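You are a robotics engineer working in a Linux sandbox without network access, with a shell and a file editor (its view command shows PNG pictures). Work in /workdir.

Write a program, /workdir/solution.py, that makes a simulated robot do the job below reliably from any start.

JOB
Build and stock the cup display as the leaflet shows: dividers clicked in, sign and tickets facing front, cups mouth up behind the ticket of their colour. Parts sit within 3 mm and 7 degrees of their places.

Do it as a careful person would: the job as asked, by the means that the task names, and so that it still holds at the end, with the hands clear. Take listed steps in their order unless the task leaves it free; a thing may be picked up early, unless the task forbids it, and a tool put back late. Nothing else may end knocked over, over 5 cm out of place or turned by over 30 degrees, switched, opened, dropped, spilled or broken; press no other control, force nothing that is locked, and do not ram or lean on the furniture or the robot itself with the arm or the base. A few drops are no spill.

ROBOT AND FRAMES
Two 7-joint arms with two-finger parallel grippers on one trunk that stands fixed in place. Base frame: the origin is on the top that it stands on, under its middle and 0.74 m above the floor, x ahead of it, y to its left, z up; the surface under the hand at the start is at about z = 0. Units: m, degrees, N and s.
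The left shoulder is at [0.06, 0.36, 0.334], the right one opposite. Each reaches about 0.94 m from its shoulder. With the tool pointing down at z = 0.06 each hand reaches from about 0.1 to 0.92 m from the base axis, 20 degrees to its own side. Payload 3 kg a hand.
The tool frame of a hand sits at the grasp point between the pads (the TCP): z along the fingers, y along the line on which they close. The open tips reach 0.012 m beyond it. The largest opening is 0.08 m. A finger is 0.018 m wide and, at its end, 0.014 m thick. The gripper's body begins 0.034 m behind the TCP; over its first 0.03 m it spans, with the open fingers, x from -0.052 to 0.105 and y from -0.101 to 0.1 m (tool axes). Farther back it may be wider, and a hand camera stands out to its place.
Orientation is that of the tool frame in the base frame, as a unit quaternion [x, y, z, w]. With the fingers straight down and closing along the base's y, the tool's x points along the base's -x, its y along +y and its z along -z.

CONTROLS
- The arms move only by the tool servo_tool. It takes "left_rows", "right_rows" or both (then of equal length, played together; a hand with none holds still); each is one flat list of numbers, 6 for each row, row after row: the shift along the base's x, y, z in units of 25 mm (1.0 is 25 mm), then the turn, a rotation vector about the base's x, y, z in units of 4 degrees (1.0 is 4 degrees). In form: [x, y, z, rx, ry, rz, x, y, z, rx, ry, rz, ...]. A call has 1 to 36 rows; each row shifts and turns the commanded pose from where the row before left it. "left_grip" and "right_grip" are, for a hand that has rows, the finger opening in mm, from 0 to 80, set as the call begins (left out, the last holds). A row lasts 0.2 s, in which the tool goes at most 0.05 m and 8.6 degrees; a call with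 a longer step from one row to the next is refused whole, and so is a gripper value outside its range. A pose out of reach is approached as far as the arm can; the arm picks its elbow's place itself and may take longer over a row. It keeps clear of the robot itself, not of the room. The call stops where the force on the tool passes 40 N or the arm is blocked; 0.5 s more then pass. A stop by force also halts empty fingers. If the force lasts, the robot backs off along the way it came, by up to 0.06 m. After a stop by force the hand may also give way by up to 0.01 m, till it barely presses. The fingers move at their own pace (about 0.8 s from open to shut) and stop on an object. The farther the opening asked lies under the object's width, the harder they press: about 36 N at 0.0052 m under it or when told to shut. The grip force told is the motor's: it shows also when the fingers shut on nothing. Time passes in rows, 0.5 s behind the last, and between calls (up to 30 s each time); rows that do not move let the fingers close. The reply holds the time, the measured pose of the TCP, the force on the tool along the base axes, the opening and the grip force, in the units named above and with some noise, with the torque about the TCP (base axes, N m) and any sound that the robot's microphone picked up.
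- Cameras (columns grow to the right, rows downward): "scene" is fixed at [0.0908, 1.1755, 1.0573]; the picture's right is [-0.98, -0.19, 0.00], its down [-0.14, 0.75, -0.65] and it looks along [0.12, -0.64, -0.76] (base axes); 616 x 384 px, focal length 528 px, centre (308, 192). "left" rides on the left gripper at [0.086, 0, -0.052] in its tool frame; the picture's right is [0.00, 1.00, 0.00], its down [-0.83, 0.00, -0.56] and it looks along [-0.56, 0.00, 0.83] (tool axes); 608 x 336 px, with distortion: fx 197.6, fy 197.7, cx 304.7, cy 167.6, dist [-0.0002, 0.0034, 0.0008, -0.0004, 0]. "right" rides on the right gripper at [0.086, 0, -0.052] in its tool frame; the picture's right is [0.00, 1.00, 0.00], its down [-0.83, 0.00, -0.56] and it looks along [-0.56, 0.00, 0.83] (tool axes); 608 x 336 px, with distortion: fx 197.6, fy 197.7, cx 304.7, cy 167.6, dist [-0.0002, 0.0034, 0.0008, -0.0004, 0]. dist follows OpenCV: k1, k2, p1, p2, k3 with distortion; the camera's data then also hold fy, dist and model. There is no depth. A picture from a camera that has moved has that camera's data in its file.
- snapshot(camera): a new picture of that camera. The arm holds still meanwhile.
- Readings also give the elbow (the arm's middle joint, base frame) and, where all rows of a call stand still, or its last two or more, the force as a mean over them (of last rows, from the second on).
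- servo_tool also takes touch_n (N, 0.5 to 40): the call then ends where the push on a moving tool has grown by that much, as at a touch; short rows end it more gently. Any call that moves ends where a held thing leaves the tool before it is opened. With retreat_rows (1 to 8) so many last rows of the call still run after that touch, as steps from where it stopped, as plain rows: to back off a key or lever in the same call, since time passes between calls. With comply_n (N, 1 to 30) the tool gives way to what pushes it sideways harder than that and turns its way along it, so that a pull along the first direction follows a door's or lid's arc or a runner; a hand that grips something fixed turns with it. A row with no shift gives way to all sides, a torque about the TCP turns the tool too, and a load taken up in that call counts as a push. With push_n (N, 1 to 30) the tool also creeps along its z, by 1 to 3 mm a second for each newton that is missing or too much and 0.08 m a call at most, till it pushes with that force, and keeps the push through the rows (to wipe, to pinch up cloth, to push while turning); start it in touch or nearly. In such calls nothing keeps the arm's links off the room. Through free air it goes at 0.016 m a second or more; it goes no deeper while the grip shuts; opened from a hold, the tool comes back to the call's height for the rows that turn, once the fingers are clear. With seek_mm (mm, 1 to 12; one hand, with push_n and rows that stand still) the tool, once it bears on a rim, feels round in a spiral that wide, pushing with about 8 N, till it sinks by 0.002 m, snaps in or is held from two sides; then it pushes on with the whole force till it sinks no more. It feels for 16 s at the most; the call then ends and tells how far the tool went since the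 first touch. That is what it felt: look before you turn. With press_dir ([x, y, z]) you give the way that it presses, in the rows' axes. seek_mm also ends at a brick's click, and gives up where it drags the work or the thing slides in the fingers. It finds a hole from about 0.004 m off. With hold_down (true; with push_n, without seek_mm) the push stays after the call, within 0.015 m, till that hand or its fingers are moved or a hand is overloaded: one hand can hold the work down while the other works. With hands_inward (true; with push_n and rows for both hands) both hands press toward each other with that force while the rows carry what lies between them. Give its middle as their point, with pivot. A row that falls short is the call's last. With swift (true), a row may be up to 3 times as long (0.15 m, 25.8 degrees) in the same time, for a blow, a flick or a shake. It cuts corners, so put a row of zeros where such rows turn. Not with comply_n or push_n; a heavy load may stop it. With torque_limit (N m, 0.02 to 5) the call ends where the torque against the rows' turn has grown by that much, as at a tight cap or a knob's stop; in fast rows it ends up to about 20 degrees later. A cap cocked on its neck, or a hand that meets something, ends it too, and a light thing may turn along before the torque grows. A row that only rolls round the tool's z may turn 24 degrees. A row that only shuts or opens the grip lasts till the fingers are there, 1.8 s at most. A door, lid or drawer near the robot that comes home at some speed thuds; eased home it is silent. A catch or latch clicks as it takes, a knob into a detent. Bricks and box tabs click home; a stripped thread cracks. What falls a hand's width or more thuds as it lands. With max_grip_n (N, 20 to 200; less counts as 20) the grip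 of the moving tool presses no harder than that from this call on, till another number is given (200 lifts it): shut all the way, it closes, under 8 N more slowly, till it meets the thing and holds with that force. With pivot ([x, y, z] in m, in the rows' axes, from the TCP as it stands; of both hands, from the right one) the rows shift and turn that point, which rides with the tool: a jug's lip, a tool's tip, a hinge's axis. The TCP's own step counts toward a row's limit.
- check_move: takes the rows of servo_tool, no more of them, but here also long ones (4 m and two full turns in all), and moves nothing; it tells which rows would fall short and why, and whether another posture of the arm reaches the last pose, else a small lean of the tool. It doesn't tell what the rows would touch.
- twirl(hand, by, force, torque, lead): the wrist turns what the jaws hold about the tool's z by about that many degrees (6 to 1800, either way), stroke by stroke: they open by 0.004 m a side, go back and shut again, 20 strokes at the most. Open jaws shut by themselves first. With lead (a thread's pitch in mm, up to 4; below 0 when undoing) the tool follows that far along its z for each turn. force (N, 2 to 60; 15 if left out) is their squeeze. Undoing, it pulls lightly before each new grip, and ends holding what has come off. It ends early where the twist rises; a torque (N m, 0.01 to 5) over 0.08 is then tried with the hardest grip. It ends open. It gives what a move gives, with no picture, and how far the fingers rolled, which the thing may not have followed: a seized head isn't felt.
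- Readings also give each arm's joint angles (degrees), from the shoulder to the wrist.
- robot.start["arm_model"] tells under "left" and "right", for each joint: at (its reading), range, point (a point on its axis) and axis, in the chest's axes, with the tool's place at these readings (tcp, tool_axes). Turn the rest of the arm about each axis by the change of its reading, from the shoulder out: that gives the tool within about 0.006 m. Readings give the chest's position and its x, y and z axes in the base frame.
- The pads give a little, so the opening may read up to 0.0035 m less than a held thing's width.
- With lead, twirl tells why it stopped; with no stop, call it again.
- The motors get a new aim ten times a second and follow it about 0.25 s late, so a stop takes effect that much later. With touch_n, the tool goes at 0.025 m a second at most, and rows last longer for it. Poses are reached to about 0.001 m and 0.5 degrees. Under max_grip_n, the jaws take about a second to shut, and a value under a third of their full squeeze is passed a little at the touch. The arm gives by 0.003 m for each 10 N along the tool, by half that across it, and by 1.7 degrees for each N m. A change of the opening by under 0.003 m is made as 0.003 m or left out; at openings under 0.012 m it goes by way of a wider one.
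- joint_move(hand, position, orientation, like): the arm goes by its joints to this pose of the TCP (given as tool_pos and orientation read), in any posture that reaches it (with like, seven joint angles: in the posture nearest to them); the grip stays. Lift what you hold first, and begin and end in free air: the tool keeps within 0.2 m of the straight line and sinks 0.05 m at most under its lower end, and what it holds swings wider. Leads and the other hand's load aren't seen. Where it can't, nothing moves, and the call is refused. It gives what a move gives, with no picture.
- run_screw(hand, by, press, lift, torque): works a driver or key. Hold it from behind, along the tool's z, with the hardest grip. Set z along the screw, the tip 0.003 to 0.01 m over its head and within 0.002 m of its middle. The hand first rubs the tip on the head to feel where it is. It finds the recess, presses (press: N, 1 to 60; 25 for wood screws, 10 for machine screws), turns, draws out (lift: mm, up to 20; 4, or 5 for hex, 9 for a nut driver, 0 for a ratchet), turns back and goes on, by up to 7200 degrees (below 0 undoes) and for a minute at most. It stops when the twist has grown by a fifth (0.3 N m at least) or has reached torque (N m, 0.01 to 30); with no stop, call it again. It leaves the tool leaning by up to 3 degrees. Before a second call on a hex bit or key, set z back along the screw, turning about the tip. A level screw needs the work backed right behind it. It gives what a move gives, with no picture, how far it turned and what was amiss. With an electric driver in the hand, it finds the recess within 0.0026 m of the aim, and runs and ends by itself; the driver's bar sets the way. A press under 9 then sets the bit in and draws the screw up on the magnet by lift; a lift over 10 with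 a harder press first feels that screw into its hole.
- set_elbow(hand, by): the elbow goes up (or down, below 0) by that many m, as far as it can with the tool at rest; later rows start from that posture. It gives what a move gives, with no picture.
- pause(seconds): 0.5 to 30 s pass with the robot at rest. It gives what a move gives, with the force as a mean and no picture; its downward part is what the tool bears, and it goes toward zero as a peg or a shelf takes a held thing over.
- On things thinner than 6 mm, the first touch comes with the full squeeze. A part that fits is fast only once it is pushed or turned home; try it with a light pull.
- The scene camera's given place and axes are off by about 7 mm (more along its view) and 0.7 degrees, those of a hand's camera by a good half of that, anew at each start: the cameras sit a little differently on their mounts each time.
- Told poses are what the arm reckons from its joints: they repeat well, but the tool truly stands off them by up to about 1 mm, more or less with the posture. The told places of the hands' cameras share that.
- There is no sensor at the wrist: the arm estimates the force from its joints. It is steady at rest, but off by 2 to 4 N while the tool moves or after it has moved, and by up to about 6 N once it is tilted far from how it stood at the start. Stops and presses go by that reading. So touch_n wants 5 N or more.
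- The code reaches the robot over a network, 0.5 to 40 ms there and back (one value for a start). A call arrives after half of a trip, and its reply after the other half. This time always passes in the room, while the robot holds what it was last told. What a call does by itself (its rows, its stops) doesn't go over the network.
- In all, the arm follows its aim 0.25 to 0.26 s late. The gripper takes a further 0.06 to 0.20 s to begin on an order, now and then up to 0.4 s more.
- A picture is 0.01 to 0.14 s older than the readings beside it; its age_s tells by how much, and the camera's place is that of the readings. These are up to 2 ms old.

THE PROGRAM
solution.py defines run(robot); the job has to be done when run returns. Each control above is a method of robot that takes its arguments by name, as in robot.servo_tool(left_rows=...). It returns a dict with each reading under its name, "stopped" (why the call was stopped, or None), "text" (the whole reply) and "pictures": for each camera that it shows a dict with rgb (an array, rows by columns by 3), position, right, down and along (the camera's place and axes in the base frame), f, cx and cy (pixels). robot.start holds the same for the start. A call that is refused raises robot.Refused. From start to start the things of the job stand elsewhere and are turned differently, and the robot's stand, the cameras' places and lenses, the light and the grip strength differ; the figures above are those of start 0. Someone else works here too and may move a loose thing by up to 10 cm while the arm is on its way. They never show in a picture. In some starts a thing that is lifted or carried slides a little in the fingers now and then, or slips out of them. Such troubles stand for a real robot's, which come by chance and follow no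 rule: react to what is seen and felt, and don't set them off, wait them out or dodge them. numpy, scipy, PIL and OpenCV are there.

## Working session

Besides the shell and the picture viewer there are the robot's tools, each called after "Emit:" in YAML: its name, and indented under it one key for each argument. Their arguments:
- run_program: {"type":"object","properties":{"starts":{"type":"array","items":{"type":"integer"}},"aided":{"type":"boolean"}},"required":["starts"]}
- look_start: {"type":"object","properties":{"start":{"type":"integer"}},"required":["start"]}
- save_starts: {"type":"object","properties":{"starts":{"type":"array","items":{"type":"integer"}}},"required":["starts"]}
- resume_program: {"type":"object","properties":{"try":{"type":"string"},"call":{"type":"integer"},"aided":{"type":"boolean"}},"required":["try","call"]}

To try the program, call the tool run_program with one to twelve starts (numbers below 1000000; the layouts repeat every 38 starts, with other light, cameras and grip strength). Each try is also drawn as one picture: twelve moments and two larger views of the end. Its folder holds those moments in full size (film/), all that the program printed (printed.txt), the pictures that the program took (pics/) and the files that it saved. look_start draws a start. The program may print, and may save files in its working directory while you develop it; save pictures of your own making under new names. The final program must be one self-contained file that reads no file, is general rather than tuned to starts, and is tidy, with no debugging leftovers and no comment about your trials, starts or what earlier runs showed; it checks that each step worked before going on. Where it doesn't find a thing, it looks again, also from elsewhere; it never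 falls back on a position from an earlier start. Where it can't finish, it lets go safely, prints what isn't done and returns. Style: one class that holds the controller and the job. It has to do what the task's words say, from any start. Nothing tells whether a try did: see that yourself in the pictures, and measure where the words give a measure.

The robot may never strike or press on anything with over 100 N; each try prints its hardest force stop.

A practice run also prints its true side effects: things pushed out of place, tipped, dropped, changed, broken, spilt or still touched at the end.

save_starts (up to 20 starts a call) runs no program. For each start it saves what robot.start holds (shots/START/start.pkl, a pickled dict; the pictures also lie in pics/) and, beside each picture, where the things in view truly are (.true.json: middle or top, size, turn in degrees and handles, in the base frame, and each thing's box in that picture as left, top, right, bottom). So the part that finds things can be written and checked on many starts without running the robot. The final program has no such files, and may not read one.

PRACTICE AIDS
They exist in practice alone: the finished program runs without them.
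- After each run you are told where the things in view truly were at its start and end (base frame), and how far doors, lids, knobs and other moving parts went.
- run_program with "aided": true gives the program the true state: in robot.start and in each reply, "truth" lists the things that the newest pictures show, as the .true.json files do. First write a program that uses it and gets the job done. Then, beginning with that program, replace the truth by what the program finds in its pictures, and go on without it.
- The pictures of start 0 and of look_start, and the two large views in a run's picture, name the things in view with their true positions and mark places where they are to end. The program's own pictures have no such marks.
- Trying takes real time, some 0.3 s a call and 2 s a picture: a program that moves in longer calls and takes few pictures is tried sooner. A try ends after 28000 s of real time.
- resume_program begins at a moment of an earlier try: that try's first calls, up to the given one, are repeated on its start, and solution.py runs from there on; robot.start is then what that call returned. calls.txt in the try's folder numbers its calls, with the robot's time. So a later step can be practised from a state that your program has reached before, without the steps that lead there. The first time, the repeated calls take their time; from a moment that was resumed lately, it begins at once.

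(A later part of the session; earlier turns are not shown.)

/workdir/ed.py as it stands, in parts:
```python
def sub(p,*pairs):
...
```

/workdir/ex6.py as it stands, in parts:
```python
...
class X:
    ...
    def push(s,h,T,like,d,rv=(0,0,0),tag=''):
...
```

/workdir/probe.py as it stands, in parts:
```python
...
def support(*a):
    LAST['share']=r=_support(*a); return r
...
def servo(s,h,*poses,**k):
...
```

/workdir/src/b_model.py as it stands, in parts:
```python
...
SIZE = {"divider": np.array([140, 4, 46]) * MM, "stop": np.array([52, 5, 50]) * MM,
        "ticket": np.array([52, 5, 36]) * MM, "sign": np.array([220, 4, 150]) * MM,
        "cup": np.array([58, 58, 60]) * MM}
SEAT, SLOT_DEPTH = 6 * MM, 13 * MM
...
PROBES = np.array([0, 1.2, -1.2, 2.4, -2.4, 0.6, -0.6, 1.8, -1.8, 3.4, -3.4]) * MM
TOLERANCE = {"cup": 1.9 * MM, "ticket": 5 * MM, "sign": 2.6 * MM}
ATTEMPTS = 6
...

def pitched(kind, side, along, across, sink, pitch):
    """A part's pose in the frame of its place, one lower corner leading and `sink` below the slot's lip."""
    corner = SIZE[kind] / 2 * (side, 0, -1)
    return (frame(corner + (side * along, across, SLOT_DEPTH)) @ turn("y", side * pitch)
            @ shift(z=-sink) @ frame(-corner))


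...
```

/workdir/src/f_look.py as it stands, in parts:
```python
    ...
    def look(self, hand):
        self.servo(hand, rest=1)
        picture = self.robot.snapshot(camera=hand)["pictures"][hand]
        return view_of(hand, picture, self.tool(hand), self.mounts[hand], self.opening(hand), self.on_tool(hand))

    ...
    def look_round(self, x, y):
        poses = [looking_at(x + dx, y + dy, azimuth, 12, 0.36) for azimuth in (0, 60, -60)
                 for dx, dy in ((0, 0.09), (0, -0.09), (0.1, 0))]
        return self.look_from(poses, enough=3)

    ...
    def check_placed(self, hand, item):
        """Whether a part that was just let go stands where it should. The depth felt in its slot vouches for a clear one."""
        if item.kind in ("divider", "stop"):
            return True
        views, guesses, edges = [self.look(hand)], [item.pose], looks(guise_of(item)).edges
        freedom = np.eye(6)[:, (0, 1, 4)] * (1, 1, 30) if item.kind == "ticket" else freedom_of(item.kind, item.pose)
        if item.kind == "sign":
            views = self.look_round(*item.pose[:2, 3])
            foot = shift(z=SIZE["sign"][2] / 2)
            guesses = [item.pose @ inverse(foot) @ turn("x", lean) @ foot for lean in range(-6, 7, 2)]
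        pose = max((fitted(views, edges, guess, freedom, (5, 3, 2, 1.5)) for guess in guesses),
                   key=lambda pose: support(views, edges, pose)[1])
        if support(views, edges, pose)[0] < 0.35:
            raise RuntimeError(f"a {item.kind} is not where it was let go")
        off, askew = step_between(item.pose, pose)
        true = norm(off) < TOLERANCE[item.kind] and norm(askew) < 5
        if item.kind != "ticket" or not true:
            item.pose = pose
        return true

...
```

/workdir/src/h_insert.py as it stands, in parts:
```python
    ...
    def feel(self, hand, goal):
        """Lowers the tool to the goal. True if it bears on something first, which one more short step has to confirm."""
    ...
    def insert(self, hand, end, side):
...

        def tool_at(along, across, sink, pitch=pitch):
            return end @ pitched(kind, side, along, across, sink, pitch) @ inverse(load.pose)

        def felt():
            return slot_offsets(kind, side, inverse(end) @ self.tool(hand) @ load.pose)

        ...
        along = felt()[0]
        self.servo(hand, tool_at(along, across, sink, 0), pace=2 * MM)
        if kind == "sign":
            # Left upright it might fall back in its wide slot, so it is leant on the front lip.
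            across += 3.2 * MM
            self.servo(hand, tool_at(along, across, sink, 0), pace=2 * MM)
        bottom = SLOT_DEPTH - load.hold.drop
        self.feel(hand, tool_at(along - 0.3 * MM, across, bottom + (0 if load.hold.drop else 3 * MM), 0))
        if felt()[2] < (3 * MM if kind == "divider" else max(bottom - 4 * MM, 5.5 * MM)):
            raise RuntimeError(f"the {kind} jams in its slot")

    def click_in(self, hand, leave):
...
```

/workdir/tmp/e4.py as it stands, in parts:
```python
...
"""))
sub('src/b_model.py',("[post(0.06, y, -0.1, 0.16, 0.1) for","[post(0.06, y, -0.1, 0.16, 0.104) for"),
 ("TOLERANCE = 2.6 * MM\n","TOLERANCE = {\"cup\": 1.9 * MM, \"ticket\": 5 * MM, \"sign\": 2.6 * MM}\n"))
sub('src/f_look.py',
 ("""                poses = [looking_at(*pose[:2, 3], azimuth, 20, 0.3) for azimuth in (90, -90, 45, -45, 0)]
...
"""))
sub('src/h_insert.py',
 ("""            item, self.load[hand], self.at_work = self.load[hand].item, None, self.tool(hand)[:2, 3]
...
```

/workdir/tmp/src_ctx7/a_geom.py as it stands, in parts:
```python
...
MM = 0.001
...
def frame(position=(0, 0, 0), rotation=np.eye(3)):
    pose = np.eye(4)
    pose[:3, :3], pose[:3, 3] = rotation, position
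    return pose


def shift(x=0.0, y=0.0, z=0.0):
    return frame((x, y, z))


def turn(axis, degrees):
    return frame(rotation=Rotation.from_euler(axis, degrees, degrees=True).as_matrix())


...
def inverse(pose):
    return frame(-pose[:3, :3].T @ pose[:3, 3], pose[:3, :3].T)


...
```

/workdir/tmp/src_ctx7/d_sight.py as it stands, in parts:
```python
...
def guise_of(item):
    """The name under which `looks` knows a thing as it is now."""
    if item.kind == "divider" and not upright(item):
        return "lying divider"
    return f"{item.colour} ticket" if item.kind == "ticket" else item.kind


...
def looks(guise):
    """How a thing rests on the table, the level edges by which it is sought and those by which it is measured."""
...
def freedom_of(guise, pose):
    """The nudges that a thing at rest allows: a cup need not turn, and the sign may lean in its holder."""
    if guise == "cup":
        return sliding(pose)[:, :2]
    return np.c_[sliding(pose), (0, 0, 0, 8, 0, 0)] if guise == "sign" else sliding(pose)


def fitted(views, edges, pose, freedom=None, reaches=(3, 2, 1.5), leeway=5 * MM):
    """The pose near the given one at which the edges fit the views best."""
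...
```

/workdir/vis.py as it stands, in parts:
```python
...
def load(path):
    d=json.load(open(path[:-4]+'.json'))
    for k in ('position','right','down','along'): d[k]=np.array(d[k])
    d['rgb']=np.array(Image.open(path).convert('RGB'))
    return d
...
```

```bash
cd /workdir && cat src/e_motion.py src/g_handle.py
```

```text
class CupDisplay:
    """The controller and the job."""

    def __init__(self, robot):
        self.robot = robot
        self.now = robot.start
        self.aim = {hand: self.tool(hand) for hand in HANDS}
        self.load = dict.fromkeys(HANDS)
        self.mounts = dict.fromkeys(HANDS, CAMERA)
        self.tray = self.rack = self.at_work = None
        self.things, self.lost, self.places, self.shunned, self.known = [], [], [], [], {}
        self.snapped, self.just_looked, self.last_goal, self.berth = False, False, None, 0.0
        self.fixtures = [TABLE, *WALLS, *NOT_YET_SEEN]
        self.random = np.random.default_rng(0)

    # ------------------------------------------------------------ readings

    def tool(self, hand):
        return frame(self.now[f"{hand}_tool_pos"], Rotation.from_quat(self.now[f"{hand}_orientation"]).as_matrix())

    def joints(self, hand):
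        return np.radians(READING_SIGN * np.array(self.now[f"{hand}_joint angles"]) + READING_ZERO)

    def opening(self, hand):
        return self.now[f"{hand}_width"]

    # ------------------------------------------------------------ short straight moves

    def servo(self, hand, *poses, pace=0.03, rest=0, opening=None, **options):
        """Leads the tool through the poses at `pace` metres a row. False if it was stopped on the way."""
        rows, last = [], self.aim[hand]
        for pose in poses:
            move, spin = step_between(last, pose)
            count = int(np.ceil(max(norm(move) / pace, norm(spin) / min(8, 400 * pace), 1)))
            rows += [np.r_[move / 0.025, spin / 4] / count] * count
            last = pose
        rows += [np.zeros(6)] * rest
        if opening is not None:
            options[f"{hand}_grip"] = float(np.clip(opening / MM, 0, 80))
        for first in range(0, len(rows), 36):
            options[f"{hand}_rows"] = np.concatenate(rows[first:first + 36]).tolist()
            self.now = self.robot.servo_tool(**options)
            self.snapped |= any(line.startswith("heard") and "snap" in line for line in self.now["text"].splitlines())
            if self.now["stopped"] or "out of reach" in self.now["text"]:
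                self.berth = min(self.berth + 2 * MM * ("robot's body" in self.now["text"]), 8 * MM)
                self.aim[hand] = self.tool(hand)
                return False
        self.aim[hand] = self.tool(hand) if "push_n" in options else last
        return True

    def set_opening(self, hand, opening, **options):
        """Moves the fingers and waits for them. A small change, which they would leave out, goes by way of a wider one."""
        if 0 < opening < 0.07 and 0.5 * MM < abs(self.opening(hand) - opening) < 3.5 * MM and not self.load[hand]:
            self.set_opening(hand, opening + 8 * MM)
        self.servo(hand, rest=1, opening=opening, **options)
        for _ in range(4):
            before = self.opening(hand)
            if opening > 0 and abs(before - opening) < 1.5 * MM:
                return
            self.servo(hand, rest=1)
            if abs(self.opening(hand) - before) < 0.3 * MM:
                return

    # ------------------------------------------------------------ keeping clear

    def solids(self, without=()):
        held = [load.item for load in self.load.values() if load]
        standing = [item for item in self.things if not any(item is other for other in (*without, *held))]
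        return self.fixtures + [row for item in standing for row in solids_of(item)]

    def on_tool(self, hand):
        load = self.load[hand]
        spheres = hand_spheres(self.opening(hand))
        return np.vstack([spheres, part_spheres(load.item.kind, load.pose)]) if load else spheres

    def slack(self, hand, joints, on_tool, solids, margin, other_joints=None):
        """How much more room each posture has than it needs."""
        centres, radii = arm_spheres(hand, joints, on_tool)
        other = OTHER[hand]
        others, other_radii = arm_spheres(
            other, self.joints(other) if other_joints is None else other_joints, self.on_tool(other))
        low, high = centres.min((0, 1)) - 0.16, centres.max((0, 1)) + 0.16
        near = ((others[0] > low) & (others[0] < high)).all(1)
        shoulder, forearm, riding = slice(0, 10), slice(22, 28), slice(len(LINK_SPHERES), None)
        margins = np.r_[np.full(len(LINK_SPHERES), ARM_MARGIN), np.full(len(on_tool), margin)]
        free, sizes = centres[:, 10:], radii[10:]
        return np.min([
            (solid_gaps(free, sizes, solids) - margins[10:]).min(1),
            solid_gaps(free, sizes, ROBOT_SOLIDS).min(1) - self.berth,
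            sphere_gaps(centres, radii, others[0, near], other_radii[near]) - ARM_MARGIN,
            sphere_gaps(centres[:, 22:], radii[22:], centres[:, shoulder], radii[shoulder]) - ARM_MARGIN,
            sphere_gaps(centres[:, riding], radii[riding], centres[:, forearm], radii[forearm]) - ARM_MARGIN], 0)

    def posture_for(self, hand, poses, on_tool, solids, margin, other_joints=None):
        """The easiest posture at the last pose from which the tool can go straight along the poses."""
        joints = postures(hand, poses[0])
        joints = joints[(limit_gap(joints) > 0.05) & (joints[:, 3] < -0.7)]
        cost = (0.25 * joints[:, 2] ** 2 + 0.15 * joints[:, 4] ** 2 + 2 * np.exp(-limit_gap(joints) / 0.15)
                + 0.15 * np.abs(joints - self.joints(hand)) @ JOINT_LEVER)
        order = np.argsort(cost)
        for batch in (order[:8:2], order[8::max(1, len(order) // 24)]):
            kept, price = joints[batch], cost[batch]
            for index, pose in enumerate(poses):
                if len(kept) and index:
                    kept, arrived = follow(hand, kept, pose)
                    good = arrived & (limit_gap(kept) > 0.04) & (kept[:, 3] < -0.65)
                    kept, price = kept[good], price[good]
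                if len(kept):
                    slack = self.slack(hand, kept, on_tool, solids, margin, other_joints)
                    kept, price = kept[slack > 0], (price + 0.3 * np.exp(-np.abs(slack) / 0.005))[slack > 0]
            if len(kept):
                return SimpleNamespace(joints=kept[price.argmin()], cost=price.min())
        return None

    # ------------------------------------------------------------ long moves

    def route(self, hand, goal):
        """Postures that lead to the goal through free air."""
        start, on_tool, solids = self.joints(hand), self.on_tool(hand), self.solids() + [LOW_THINGS]
        ends = np.array([start, goal])
        tight = np.minimum(self.slack(hand, ends, on_tool, solids, TRAVEL_MARGIN), 0) - 2 * MM

        def length(a, b):
            return np.abs(a - b) @ JOINT_LEVER

        def roomy(joints):
            needed = np.minimum((tight + 0.05 * length(joints[:, None], ends)).min(1), 0)
            return self.slack(hand, joints, on_tool, solids, TRAVEL_MARGIN) >= needed

        def advance(origin, target):
            """The last free posture on the straight way to the target."""
            way = np.linspace(origin, target, int(length(origin, target) / 0.03) + 2)
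            for first in range(1, len(way), 16):
                free = roomy(way[first:first + 16])
                if not free.all():
                    return way[max(first + free.argmin() - 2, 0)]
            return target

        def grow(tree, target):
            """Extends a tree of ways toward the target and returns the new way."""
            nearest = tree[length(np.array([way[-1] for way in tree]), target).argmin()]
            end = advance(nearest[-1], target)
            if length(end, nearest[-1]) < 1e-6:
                return nearest
            middle = (nearest[-1] + end) / 2
            tree += [nearest + [middle], nearest + [middle, end]]
            return tree[-1]

        def straightened(way):
            last = next(k for k in range(len(way) - 1, 0, -1) if k == 1 or advance(way[0], way[k]) is way[k])
            return [way[last]] + (straightened(way[last:]) if last < len(way) - 1 else [])

        trees = [[start]], [[goal]]
        for attempt in range(500):
            side = attempt % 2
            if attempt == 0:
                target = start
            elif attempt < 7:
                rise = shift(0.02 * ((attempt - 1) // 2), 0, 0.07 * ((attempt + 1) // 2))
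                target = follow(hand, ends[side], rise @ tool_pose(hand, ends[side]), 6)[0][0]
            else:
                blend = self.random.dirichlet((0.5, 0.5, 0.5)) @ [start, goal, RAISED]
                target = blend + self.random.normal(0, min(0.2 + attempt / 150, 0.9), 7)
            way = grow(trees[side], np.clip(target, JOINT_LOW + 0.04, JOINT_HIGH - 0.04) if attempt else start)
            back = grow(trees[1 - side], way[-1])
            if length(way[-1], back[-1]) < 1e-6:
                whole = way + back[-2::-1]
                return straightened(whole[::-1] if side else whole)
        raise RuntimeError(f"no free way for the {hand} arm")

    def joint_step(self, hand, start, goal):
        """One straight move in the joints, cut in two where it would swing wide or is refused."""
        pose = tool_pose(hand, goal)
        way = link_frames(hand, np.linspace(start, goal, 13))[1][:, -1]
        if (norm(way - np.linspace(way[0], way[-1], 13)).max() < 0.12
                and way[:, 2].min() > min(way[0, 2], way[-1, 2]) - 0.03):
            with contextlib.suppress(self.robot.Refused):
                self.now = self.robot.joint_move(
                    hand=hand, position=pose[:3, 3].tolist(),
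                    orientation=Rotation.from_matrix(pose[:3, :3]).as_quat().tolist(),
                    like=((np.degrees(goal) - READING_ZERO) * READING_SIGN).tolist())
                return self.check_arrival(hand, pose)
        if np.abs(goal - start).max() < 0.15:
            self.servo(hand, pose)
            return self.check_arrival(hand, pose)
        self.joint_step(hand, start, (start + goal) / 2)
        self.joint_step(hand, (start + goal) / 2, goal)

    def check_arrival(self, hand, pose):
        arrived = not self.now["stopped"] and norm(self.tool(hand)[:3, 3] - pose[:3, 3]) < 4 * MM
        self.aim[hand] = pose if arrived else self.tool(hand)
        if not arrived:
            self.check_load(hand)
            raise RuntimeError(f"the {hand} arm was stopped on its way")

    def travel(self, hand, goal):
        self.last_goal = hand, tool_pose(hand, goal)
        if np.abs(goal - self.joints(hand)).max() > 0.02:
            for joints in self.route(hand, goal):
                self.joint_step(hand, self.joints(hand), joints)

    def park(self, hand):
        if np.abs(RAISED - self.joints(hand)).max() > 0.1:
            self.travel(hand, RAISED)

    def go_to(self, hand, pose):
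        """Takes the tool to a pose in free air. False if no posture reaches it."""
        on_tool = self.on_tool(hand) if self.load[hand] else hand_spheres(0.08)
        found = self.posture_for(hand, [pose], on_tool, self.solids() + [LOW_THINGS], TRAVEL_MARGIN, RAISED)
        if found:
            self.park(OTHER[hand])
            try:
                self.travel(hand, found.joints)
            except RuntimeError:
                return False
        return bool(found)

    # ------------------------------------------------------------ choosing a grasp

    def approach(self, hand, item, stages, clearance):
        """The posture above the last of some low tool poses, each with its opening, from which the hand reaches all."""
        key = (hand, id(item), *((np.round(tool, 4) + 0.0).tobytes() for tool, _ in stages), stages[0][1])
            if id(item) not in self.known:
                self.known[id(item)] = np.array(self.solids(without=[item]))
            self.known[key] = self.search_approach(hand, stages, self.known[id(item)], LIFT[item.kind], clearance)

    def search_approach(self, hand, stages, solids, lift, clearance):
        gap = FAR
        for tool, opening in stages:
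            spheres = hand_spheres(opening)
            centres = np.array([apply(shift(z=up) @ tool, spheres[:, :3]) for up in (0, 0.008, 0.02)])
            gap = min(gap, solid_gaps(centres, spheres[:, 3], solids).min() - clearance)
            if gap < 0 or solid_gaps(centres, spheres[:, 3], ROBOT_SOLIDS).min() < self.berth:
                return None
        poses = [tool for tool, _ in stages]
        poses += [shift(z=share * lift) @ poses[-1] for share in (0.5, 1)]
        found = self.posture_for(hand, poses, BODY_SPHERES, solids, -0.01, RAISED)
        if found:
            found.cost += np.exp(-gap / (2 * MM))
            found.cost += 2 * sum(hand == other and np.abs(pose - poses[-1]).max() < 0.05 for other, pose in self.shunned)
        return found

    def way_to_take(self, hand, item, hold):
        clearance = min(1 * MM, (hold.opening - hold.width) / 2 - 1.5 * MM) if upright(item) else -0.5 * MM
        return self.approach(hand, item, [(item.pose @ hold.pose, hold.opening)], clearance)

    def way_to_leave(self, hand, item, hold, place):
        """The cheapest way to leave the part at the place: its end pose, its leading side and the posture above."""
        ways, opening = [], hold.release if place.slotted or item.kind == "cup" else hold.width + 16 * MM
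        for end, side in itertools.product(alike(item.kind, place.pose), hold.sides if place.slotted else (0,)):
            stages = [(shift(z=hold.drop * abs(side)) @ end @ hold.pose, opening)]
            if side:
                entries = [pitched(item.kind, side, along, 0, sink, ENTRY_PITCH[item.kind])
                           for along, sink in ((0, 4 * MM), (RIM_TOUCH, 2.5 * MM))]
                stages += [(end @ entry @ hold.pose, hold.width) for entry in entries]
            if side and item.kind == "divider":
                stages.insert(0, (fingertip_on(end, hold), 0))
            way = self.approach(hand, item, stages, -0.5 * MM if hold.drop else 0.5 * MM)
            if way:
                ways.append(SimpleNamespace(hand=hand, hold=hold, end=end, side=side, opening=opening, **vars(way)))
        return min(ways, key=lambda way: way.cost, default=None)

    def plan_transfer(self, item, place, bound=np.inf):
        """The cheapest way in which one hand takes an upright part and leaves it at the place."""
        best = None
        for hold, hand in itertools.product(grasps_from_above(item.kind) if upright(item) else (), HANDS):
            if hold.cost + 1.0 > bound:
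                break
            leave = self.way_to_leave(hand, item, hold, place)
            take = leave and hold.cost + leave.cost < bound and self.way_to_take(hand, item, hold)
            if take and hold.cost + take.cost + leave.cost < bound:
                bound = hold.cost + take.cost + leave.cost
                best = SimpleNamespace(item=item, place=place, hand=hand, hold=hold, joints=take.joints,
                                       meeting=None, leave=leave, cost=bound)
        return best

    def plan_meeting(self, giver, first, second):
        """Where in the air, and in which postures, one hand can pass a part to the other."""
        taker, solids = OTHER[giver], self.solids() + [LOW_THINGS]
        back, wrist = shift(z=-BACK_OFF), np.array([(0, 0, -0.12, 0.01)])
        for pose in meeting_poses(giver, first, second):
            give = self.posture_for(giver, [pose @ first.pose @ back, pose @ first.pose],
                                    hand_spheres(first.opening), solids, TRAVEL_MARGIN, RAISED)
            take = give and self.posture_for(taker, [pose @ second.pose, pose @ second.pose @ back],
                                             wrist, solids, TRAVEL_MARGIN, give.joints)
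            if take and give.cost + take.cost < 2.5:
                return SimpleNamespace(give=give.joints, take=take.joints)
        return None

    def plan_handover(self, item, place, bound=np.inf):
        """A way in which one hand picks up a fallen part and the other takes it over by its top."""
        if upright(item):
            return None
        takes = [(hand, hold, self.way_to_take(hand, item, hold))
                 for hold, hand in itertools.product(grasps_when_fallen(item), HANDS)]
        takes = sorted((take for take in takes if take[2]), key=lambda take: take[1].cost + take[2].cost)
        for hand, first, take in takes:
            cost = first.cost + take.cost
            for second in grasps_from_above(item.kind) if cost < bound else ():
                leave = hands_apart(first, second) and self.way_to_leave(OTHER[hand], item, second, place)
                meeting = leave and self.plan_meeting(hand, first, second)
                if meeting:
                    return SimpleNamespace(item=item, place=place, hand=hand, hold=first, joints=take.joints,
                                           meeting=meeting, leave=leave, cost=cost)
        return None

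    def resting_spots(self, item):
        """Clear spots in and around the tray on which a part can stand for a while."""
        spots = [(x, y, 0) for x, y in ((0.15, -0.08), (0.15, 0), (0.15, 0.08), (0, -0.18), (0, 0.18), (0.08, 0.2), (0, 0.25))]
        spots += [(x, y, SEAT) for y in LANES.values() for x in (-0.03, 0.03)]
        others = self.solids(without=[item])[1:]
        for (x, y, z), yaw in itertools.product(spots, (0, 90, 180, 270)):
            pose = self.tray.pose @ planar(x, y, yaw, z + SIZE[item.kind][2] / 2)
            spheres = part_spheres(item.kind, shift(z=0.02) @ pose)
            if solid_gaps(spheres[:, :3], spheres[:, 3], others).min() > 10 * MM:
                yield SimpleNamespace(pose=pose, slotted=False)

    def plan_regrasp(self, item, place, bound=np.inf):
        """A way to stand a part on a spot from which it can be taken anew and brought to its place."""
        best, pose = None, item.pose
        for spot in self.resting_spots(item):
            item.pose = spot.pose
            second = self.plan_transfer(item, place, bound - 1.0)
            item.pose = pose
            first = second and (self.plan_transfer if upright(item) else self.plan_handover)(item, spot, bound - second.cost)
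            if first:
                best, bound = first, first.cost + second.cost - 0.3
                best.cost += second.cost
        return best

    def ways_to_take(self, item):
        for hold, hand in itertools.product(grasps_from_above(item.kind), HANDS):
            way = self.way_to_take(hand, item, hold)
            if way and way.cost < 3:
                yield SimpleNamespace(item=item, hand=hand, hold=hold, joints=way.joints)

    def move_stand(self, stand, pose):
        """Notes that a rack or holder now stands elsewhere, with the parts in it."""
        for item in self.things:
            if item.stand is stand:
                item.pose = pose @ inverse(stand.pose) @ item.pose
        stand.pose, self.known = pose, {}

    def plan_drag(self, rack):
        """If a card is out of reach, a way to draw the rack a little by another, so that all are within reach."""
        cards = [item for item in self.things if item.stand is rack]
        self.known, here = {}, rack.pose
        reachable = [card for card in cards if next(self.ways_to_take(card), None)]
        if len(reachable) in (0, len(cards)):
            return None
        handles = [way for card in reachable for way in itertools.islice(self.ways_to_take(card), 4)]
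        others, plan = self.solids(without=[rack, *cards])[1:], None
        for distance, angle in itertools.product((0.025, 0.04), (0, 40, -40, 75, -75, 110)):
            step = apply(turn("z", angle), (distance, 0, 0)) + rack.home[:3, 3] - here[:3, 3]
            spheres = part_spheres("rack", frame(step) @ here)
            if not plan and solid_gaps(spheres[:, :3], spheres[:, 3], others).min() > 3 * MM:
                self.move_stand(rack, frame(step) @ here)
                if all(next(self.ways_to_take(card), None) for card in cards):
                    plan = next((way for way in handles if self.way_to_take(way.hand, way.item, way.hold)), None)
                if plan:
                    plan.step = step
                self.move_stand(rack, here)
        return plan

    def vacant(self, place, item):
        """Whether no other loose part lies on the place."""
        others = [row for other in self.things if other.kind in KIT and not other.place and other is not item
                  for row in solids_of(other)]
        spheres = part_spheres(item.kind, place.pose)
        return solid_gaps(spheres[:, :3], spheres[:, 3], [WALLS[0], *others]).min() > 0

    def open_places(self, kind):
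        return [place for place in self.places if place.kind == kind and not place.item]

    def plan_next(self, kind):
        """The plan for the next part of a kind. The middle lane's card should not go in last, for want of room."""
        places = self.open_places(kind)
        if kind in ("stop", "ticket"):
            first = [place for place in places if place.lane == 0 or len(places) != 2]
        else:
            first = places[:1]
        later = [place for place in places if not any(place is other for other in first)]
        loose = [item for item in self.things if item.kind == kind and not item.place]
        self.known = {}
        for places, (planner, good_enough) in itertools.product(
                (first, later), ((self.plan_transfer, 2), (self.plan_handover, 2), (self.plan_regrasp, 6))):
            best = None
            if planner == self.plan_regrasp:
                middle = np.mean([item.pose[:3, 3] for item in loose] or [np.zeros(3)], 0)
                loose.sort(key=lambda item: norm(item.pose[:3, 3] - middle))
            for place, item in itertools.product(places, loose):
                if item.colour == place.colour and self.vacant(place, item) and not (best and best.cost < good_enough):
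                    best = planner(item, place, best.cost if best else np.inf) or best
            if best:
                return best
        raise RuntimeError(f"no way to bring a {kind} to its place")
```

```bash
cd /workdir && cp -r src tmp/src_ctx8 && python3 - <<'E'
from ed import sub
sub('src/b_model.py',
('''def pitched(kind, side, along, across, sink, pitch):
    """A part's pose in the frame of its place, one lower corner leading and `sink` below the slot's lip."""
    corner = SIZE[kind] / 2 * (side, 0, -1)
    return (frame(corner + (side * along, across, SLOT_DEPTH)) @ turn("y", side * pitch)
            @ shift(z=-sink) @ frame(-corner))
''','''def pitched(kind, side, along, across, sink, pitch, wag=0.0):
    """A part's pose in the frame of its place, one lower corner leading and `sink` below the slot's lip."""
    corner = SIZE[kind] / 2 * (side, 0, -1)
    return (frame(corner + (side * along, across, SLOT_DEPTH)) @ turn("y", side * pitch)
            @ shift(z=-sink) @ turn("z", np.degrees(wag / SIZE[kind][0])) @ frame(-corner))
'''),
('''TOLERANCE =''','''WAGS = np.array([0, 1.4, -1.4, 2.4, -2.4]) * MM
TOLERANCE ='''))
sub('src/h_insert.py',
('''        def tool_at(along, across, sink, pitch=pitch):
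            return end @ pitched(kind, side, along, across, sink, pitch) @ inverse(load.pose)
''','''        def tool_at(along, across, sink, pitch=pitch, wag=0.0):
            return end @ pitched(kind, side, along, across, sink, pitch, wag) @ inverse(load.pose)
'''),
('''        if felt()[2] < (3 * MM if kind == "divider" else max(bottom - 4 * MM, 5.5 * MM)):
            raise RuntimeError(f"the {kind} jams in its slot")
''','''        enough = 3 * MM if kind == "divider" else max(bottom - 4 * MM, 5.5 * MM)
        if felt()[2] > enough:
            return
        # The trailing corner hangs on the slot's lip: it is wagged from side to side under a light push.
        along, across, _ = felt()
        for wag in WAGS:
            self.servo(hand, tool_at(along, across, min(felt()[2] + 2.5 * MM, bottom + MM), 0, wag), pace=1.5 * MM, rest=2)
            if felt()[2] > enough + 0.5 * MM:
                self.feel(hand, tool_at(along, across, bottom, 0))
                return
        raise RuntimeError(f"the {kind} jams in its slot")
'''))
sub('src/f_look.py',
('''        views, guesses, edges = [self.look(hand)], [item.pose], looks(guise_of(item)).edges
        freedom = np.eye(6)[:, (0, 1, 4)] * (1, 1, 30) if item.kind == "ticket" else freedom_of(item.kind, item.pose)
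        if item.kind == "sign":
            views = self.look_round(*item.pose[:2, 3])
            foot = shift(z=SIZE["sign"][2] / 2)
            guesses = [item.pose @ inverse(foot) @ turn("x", lean) @ foot for lean in range(-6, 7, 2)]
        pose = max((fitted(views, edges, guess, freedom, (5, 3, 2, 1.5)) for guess in guesses),
                   key=lambda pose: support(views, edges, pose)[1])
        if support(views, edges, pose)[0] < 0.35:
            raise RuntimeError(f"a {item.kind} is not where it was let go")
''','''        guesses, edges = [item.pose], looks(guise_of(item)).edges
        freedom = np.eye(6)[:, (0, 1, 4)] * (1, 1, 30) if item.kind == "ticket" else freedom_of(item.kind, item.pose)
        if item.kind == "sign":
            foot = shift(z=SIZE["sign"][2] / 2)
            guesses = [item.pose @ inverse(foot) @ turn("x", lean) @ foot for lean in range(-6, 7, 2)]
        for thorough in (item.kind == "sign", True):
            views = self.look_round(*item.pose[:2, 3]) if thorough else [self.look(hand)]
            pose = max((fitted(views, edges, guess, freedom, (5, 3, 2, 1.5)) for guess in guesses),
                       key=lambda pose: support(views, edges, pose)[1])
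            if support(views, edges, pose)[0] > 0.35:
                break
        else:
            raise RuntimeError(f"a {item.kind} is not where it was let go")
'''))
E
cat z_run.py src/z_run.py 2>/dev/null; cat build.sh; cat dev.py probe.py drops.py | cut -c1-260
```

```text
def run(robot):
    CupDisplay(robot).run()
#!/bin/bash
# build.sh [extra files] -> solution.py
cd /workdir; cat src/[a-y]_*.py "$@" > solution.py


# ======== development only
import time as _time, pickle as _pickle, traceback as _tb
np.set_printoptions(suppress=True,linewidth=200)
_LOG=None
def log(*a):
    global _LOG
    if _LOG is None: _LOG=open('log.txt','w')
    _LOG.write(' '.join(str(x) for x in a)+'\n'); _LOG.flush()
def mm(v): return (np.asarray(v)*1000).round(1)
def extra(s): return [l[:90] for l in s.now['text'].split('\n') if not l.startswith(('left_','right_','time_s','chest','left joints','right joints','stop'))]
def show(s,h,tag=''):
    d,r=step_between(s.aim[h],s.tool(h))
    log(tag,h[0],mm(s.tool(h)[:3,3]),'e',mm(d),r.round(1),'F',np.round(s.now[h+'_ft_force']).astype(int),'w',mm(s.opening(h)),(s.now['stopped'] or '')[:110],extra(s) or '')
def truth_of(reply):
    T=reply.get('truth',[]); return T['things'] if isinstance(T,dict) else T
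def truth_things(T):
    out=[]
    for t in T:
        n=t['name'];c=t['centre'];col=next((k for k in LANES if k in n),None); it=None
        if 'divider' in n: it=thing('divider',planar(c[0],c[1],t['yaw']+90,c[2])@turn('x',t['tilt']*(t['tilt']>45)))
        elif 'front stop' in n: it=thing('stop',planar(c[0],c[1],t['yaw']+180,c[2]))
        elif 'price ticket' in n: it=thing('ticket',planar(c[0],c[1],t['yaw']+180,c[2]),col)
        elif n=='header sign': it=thing('sign',planar(c[0],c[1],t['yaw']+180,c[2]))
        elif n.startswith('small') and n.endswith('cup'): it=thing('cup',planar(c[0],c[1],0,c[2]),col)
        if it: it.raw=(t['yaw'],t['tilt']); out.append(it)
    return out
def hdesc(h):
    h=SimpleNamespace(**vars(h))
    z=h.pose[:3,2]
    return f"w{h.width*1000:.0f} lean{np.degrees(np.arccos(min(1,-z[2]))):.0f} at{mm(h.pose[:3,3]).astype(int).tolist()} op{h.opening*1000:.0f}".replace(', ',',')
def desc(p):
    if not p: return None
    return f"{p.item.kind} {p.item.colour or ''} {mm(p.item.pose[:2,3])} {p.hand[0]} {hdesc(p.hold)}"+(f" -> {hdesc(p.leave.hold)}" if p.meeting else '')+f" to {mm(p.leave.end[:2,3])} side{p.leave.side} c{p.cost:.1f}"
def camera_pose(position,azimuth,lean):
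    return frame(position)@turn('z',azimuth)@turn('y',34-lean)@DOWN@shift(*-CAMERA[:3,3])
def trace():
    "log every low servo call"
    old=CupDisplay.servo
    def servo(s,hand,*poses,**k):
        r=old(s,hand,*poses,**k); c=getattr(s,'ctx',None)
        if c:
            end,side=c; L=s.load[hand]; P=inverse(end)@s.tool(hand)@L.pose
            log('   ',mm(slot_offsets(L.item.kind,side,P)),'rot',Rotation.from_matrix(P[:3,:3]).as_rotvec(degrees=True).round(1),'F',(end[:3,:3].T@s.now[hand+'_ft_force']).round().astype(int),'w',mm(s.opening(hand)),'seek' if 'seek_mm' in k else '',(s.now['sto
        elif s.now['stopped'] or extra(s): show(s,hand,'  !')
        return r
    CupDisplay.servo=servo
    ins=CupDisplay.insert
    def insert(s,hand,end,side):
        s.ctx=(end,side)
        try: return ins(s,hand,end,side)
        finally: s.ctx=None
    CupDisplay.insert=insert
    co=CupDisplay.carry_out
    def carry_out(s,p):
        log(f"[{s.now['time_s']:.0f}s {_time.time()-T0:.0f}r]",desc(p)); return co(s,p)
    CupDisplay.carry_out=carry_out
T0=_time.time()
def complete(things):
    "fill in the rack, the holder and cards missing from the truth"
    t=next((t for t in things if t.kind=='ticket'),None)
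    if t is None: return things
    R=t.pose@shift(-{'green':1,'red':0,'yellow':-1}[t.colour]*.068,-.024); R[2,3]=0
    new=[thing('ticket',R@shift(k*.068,.024,.023),c) for c,k in (('green',1),('red',0),('yellow',-1))]+[thing('stop',R@shift(k*.068,-.024,.03)) for k in (1,0,-1)]
    keep=[]
    for t in things+new:
        if not any(o.kind==t.kind and norm(o.pose[:3,3]-t.pose[:3,3])<.006 for o in keep): keep.append(t)
    keep.append(thing('rack',R))
    for t in keep:
        if t.kind in('stop','ticket') and np.abs(apply(inverse(R),t.pose[:3,3])[:2]).tolist()<[.08,.03] and abs(apply(inverse(R),t.pose[:3,3])[1])<.03: t.stand=keep[-1]
    for t in things:
        if t.kind=='sign': H=t.pose.copy(); H[2,3]=0; keep.append(thing('holder',H)); break
    return keep
SEEN={}; LIMIT=2500
_look=CupDisplay.look
def look(s,h):
    class R:
        def __getattr__(_,n): return getattr(robot,n)
        def snapshot(_,camera):
            r=robot.snapshot(camera=camera); LAST['keys']=list(r); s.truth=truth_things(truth_of(r))
            for t in truth_of(r): SEEN[(t['name'],tuple(t['centre']))]=t
            return r
    robot,s.robot=s.robot,R()
    try: v=_look(s,h)
    finally: s.robot=robot
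    META.append(dict(h=h,opening=v.opening,pose=v.pose.tolist(),tool=v.tool.tolist(),tag=getattr(s,'tag',''),load=s.load[h] and (s.load[h].item.kind,s.load[h].item.colour,s.load[h].pose.tolist()),
                     things=[(t.kind,t.colour,t.pose.tolist(),bool(t.place)) for t in s.things],truth=[(t.kind,t.colour,t.pose.tolist(),t.raw) for t in s.truth]))
    return v
META=[]; LAST={}
def print(*a):
    LAST['said']=a[0]; log('SAY',*a)
def dump():
    import json; json.dump(META,open('meta.json','w'))
def nearest(seen,item,pos):
    c=[t for t in seen if t.kind==item.kind and t.colour==item.colour]
    return min(c,key=lambda t:norm(t.pose[:3,3]-pos),default=None)
def err(seen,item,P=None):
    P=item.pose if P is None else P; t=nearest(seen,item,P[:3,3])
    if not t or norm(t.pose[:3,3]-P[:3,3])>.03: return None,'?'
    d=P[:3,:3].T@(t.pose[:3,3]-P[:3,3]); return norm(d),f"{mm(d).tolist()} y{(yaw_of(t.pose)-yaw_of(P)+90)%180-90 if item.kind!='cup' else 0:.0f} t{t.raw[1]}".replace(', ',',')
def wrap(name,after,before=None):
    old=getattr(CupDisplay,name)
    def f(s,*a,**k):
        s.tag=name; b=before and before(s,*a); r=old(s,*a,**k); s.result,s.before=r,b; after(s,*a); return r
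    setattr(CupDisplay,name,f)
_support=support
def support(*a):
    LAST['share']=r=_support(*a); return r
def after_survey(s):
    T=truth_things(SEEN.values()); E=[err(T,t) for t in s.things if t.kind in KIT]
    log('SURVEY tray',mm(s.tray.pose[:2,3]),'%.2f'%yaw_of(s.tray.pose),'missing',s.missing(),'maxerr',mm(max([e for e,_ in E if e is not None] or [0])),'unmatched',sum(e is None for e,_ in E),'fixtures',len(s.fixtures),'lying',sum(t.kind=='divider' and not upr
def after_again(s,h,item): log('  seen',item.kind,err(s.truth,item)[1],'share %.2f'%LAST['share'][0])
def after_placed(s,h,item):
    if item.kind in('divider','stop'): s.look(h)
    e,t=err(s.truth,item,s.before); log('  placed',item.kind,t,'fit',mm((inverse(s.before)@item.pose)[:3,3]),'share %.2f'%LAST['share'][0],s.result,'BAD' if e and e>.0027 else ''); dump()
CupDisplay.look=look
wrap('survey',after_survey); wrap('look_again',after_again); wrap('check_placed',after_placed,lambda s,h,item:item.pose)
_rec=CupDisplay.recover
def recover(s):
    log(f"  RECOVER {s.now['time_s']:.0f}s",LAST.get('said'),(s.now['stopped'] or '')[:90],[(h[0],mm(s.tool(h)[:3,3]),mm(s.opening(h))) for h in HANDS if s.tool(h)[2,3]<.4]); s.tag='recover'; SEEN.clear(); old=list(s.things)
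    try: _rec(s)
    finally: dump()
    for t in truth_things(SEEN.values()):
        e=min((norm(o.pose[:3,3]-t.pose[:3,3]) for o in old if o.kind==t.kind),default=1)
        if e>.004: log('    truth',t.kind,t.colour,mm(t.pose[:3,3]),t.raw,'off',mm(e),'now',mm(min((norm(o.pose[:3,3]-t.pose[:3,3]) for o in s.things if o.kind==t.kind),default=1)))
    log('    missing',s.missing())
CupDisplay.recover=recover
def after_review(s):
    T=truth_things(SEEN.values()); log('REVIEW',[(p.kind[0],err(T,p.item,p.pose)[1]) for p in s.places if p.item and (err(T,p.item,p.pose)[0] or 0)>.002],'open',len(s.open_places('cup')),'seen',sum(err(T,p.item,p.pose)[0] is not None for p in s.places if p.ite
wrap('review_cups',after_review,lambda s:SEEN.clear())
_feel=CupDisplay.feel
def feel(s,h,goal):
    c,s.ctx=getattr(s,'ctx',None),None; s.quiet=[]
    try: r=_feel(s,h,goal)
    finally: q,s.quiet,s.ctx=s.quiet,None,c
    if c:
        end,side=c; L=s.load[h]; log('    feel',r,mm(slot_offsets(L.item.kind,side,inverse(end)@s.tool(h)@L.pose)),q)
    else: log('    feel',r,'left',mm(s.tool(h)[2,3]-goal[2,3]),q)
    return r
CupDisplay.feel=feel
_servo=CupDisplay.servo
def servo(s,h,*poses,**k):
    z=s.tool(h)[2,3]; sn=s.snapped; r=_servo(s,h,*poses,**k); heard=[e for e in extra(s) if 'heard' in e]
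    if getattr(s,'quiet',None) is not None:
        if k.get('rest'): s.quiet.append((float(mm(z-s.tool(h)[2,3])),round(s.now[h+'_ft_force'][2])))
        if heard: s.quiet.append(heard)
    elif getattr(s,'tag','')=='click_in' and k.get('rest')==2: log('    press',mm(s.tool(h)[2,3]),np.round(s.now[h+'_ft_force']).astype(int),heard or '')
    elif getattr(s,'ctx',None) and k.get('touch_n')==5:
        end,side=s.ctx; L=s.load[h]; log('    along',r,mm(slot_offsets(L.item.kind,side,inverse(end)@s.tool(h)@L.pose)))
    elif s.now['stopped'] or extra(s): show(s,h,'  !')
    return r
CupDisplay.servo=servo
_insert=CupDisplay.insert
def insert(s,hand,end,side):
    s.ctx=(end,side); p=s.load[hand].pose; L=s.load[hand]
    try: return _insert(s,hand,end,side)
    finally:
        s.ctx=None; d=(inverse(p)@L.pose)[2,3]
        if abs(d)>.002: log('    SLID',mm(d))
CupDisplay.insert=insert
wrap('click_in',lambda *a:None)
_co=CupDisplay.carry_out
def carry_out(s,p):
    if s.now['time_s']>LIMIT: raise SystemExit(LAST['keys'])
    log(f"[{s.now['time_s']:.0f}s {_time.time()-T0:.0f}r]",desc(p)); return _co(s,p)
CupDisplay.carry_out=carry_out
def run(robot):
    s=CupDisplay(robot); LAST['s']=s
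    try:
        s.run()
    except BaseException: log('CRASH',_tb.format_exc()[-700:])
    dump(); log('end',s.now['time_s'],round(_time.time()-T0),'placed',sum(bool(p.item) for p in s.places))
RNG=None
_ho=CupDisplay.hand_over
def hand_over(s,plan):
    old=s.servo; n=[0]
    def servo(h,*poses,**k):
        if k.get('touch_n')==8 and h==plan.leave.hand:
            s.tag='meet'; s.look(h); g=plan.hand; META[-1]['held']=(s.tool(g)@s.load[g].pose).tolist(); META[-1]['giver']=s.tool(g).tolist(); META[-1]['gopen']=s.opening(g)
            log('  meet',err(s.truth,plan.item,s.tool(g)@s.load[g].pose)[1])
        return old(h,*poses,**k)
    s.servo=servo
    try: _ho(s,plan)
    finally: del s.servo
CupDisplay.hand_over=hand_over
def drop(s,kind,mode):
    drag=kind in('stop','ticket') and s.plan_drag(s.rack)
    if drag: s.drag(drag)
    p=s.plan_next(kind); h=p.hand; log(f"[{s.now['time_s']:.0f}s] DROP",mode,desc(p))
    s.take_hold(p)
    if mode=='lift': s.rise(h,RNG.uniform(.03,.07))
    else:
        s.rise(h,LIFT[kind]); goal=p.leave.joints
        if mode=='carry':
            way=[s.joints(h)]+s.route(h,goal); i=RNG.integers(len(way)-1); goal=way[i]+RNG.uniform(.2,.8)*(way[i+1]-way[i])
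        s.travel(h,goal)
    at=s.tool(h)@s.load[h].pose
    s.servo(h,rest=3,opening=p.hold.width+4*MM); s.set_opening(h,p.hold.width+12*MM); s.load[h]=None; s.things=[t for t in s.things if t is not p.item]; s.known={}
    s.rise(h,.05); s.tag='drop'; n=len(META); SEEN.clear()
    s.look_round(*at[:2,3])
    T=truth_things(SEEN.values()); known=[t for t in s.things if t.kind==kind]+DROPPED
    new=[t for t in T if t.kind==kind and t.colour==p.item.colour and all(norm(t.pose[:3,3]-o.pose[:3,3])>.004 for o in known)]
    for m in META[n:]: m['drop']=(kind,p.item.colour,at.tolist(),n); m['raw']=list(SEEN.values())
    log('   from',mm(at[:3,3]),'->',[(mm(t.pose[:3,3]).tolist(),t.raw) for t in new]); DROPPED.extend(new); dump()
    return p
DROPPED=[]
def run(robot):
    global RNG
    s=CupDisplay(robot); RNG=np.random.default_rng(int(abs(robot.start['left_tool_pos'][1])*1e4)+int(robot.start['pictures']['left']['f']*100))
    try:
        s.survey()
        s.do_step('divider')
        for kind,n in (('stop',3),('ticket',3),('cup',4),('sign',1)):
            for i in range(n):
                try: drop(s,kind,RNG.choice(['lift','lift','carry','above']))
                except RuntimeError as e:
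                    log('   fail',e)
                    for h in HANDS:
                        if s.load[h]: s.set_opening(h,.07); s.load[h]=None
                        if s.tool(h)[2,3]<.1: s.rise(h,.05)
    except BaseException: log('CRASH',_tb.format_exc()[-700:])
    dump(); log('end',s.now['time_s'],round(_time.time()-T0))
```

```bash
cd /workdir && ./build.sh z_run.py && python3 -c "import solution" && tail -5 solution.py
```

```text
        print("The display is built and stocked." if self.places and not left else f"Not done: {', '.join(left) or 'all'}.")


def run(robot):
    CupDisplay(robot).run()
```

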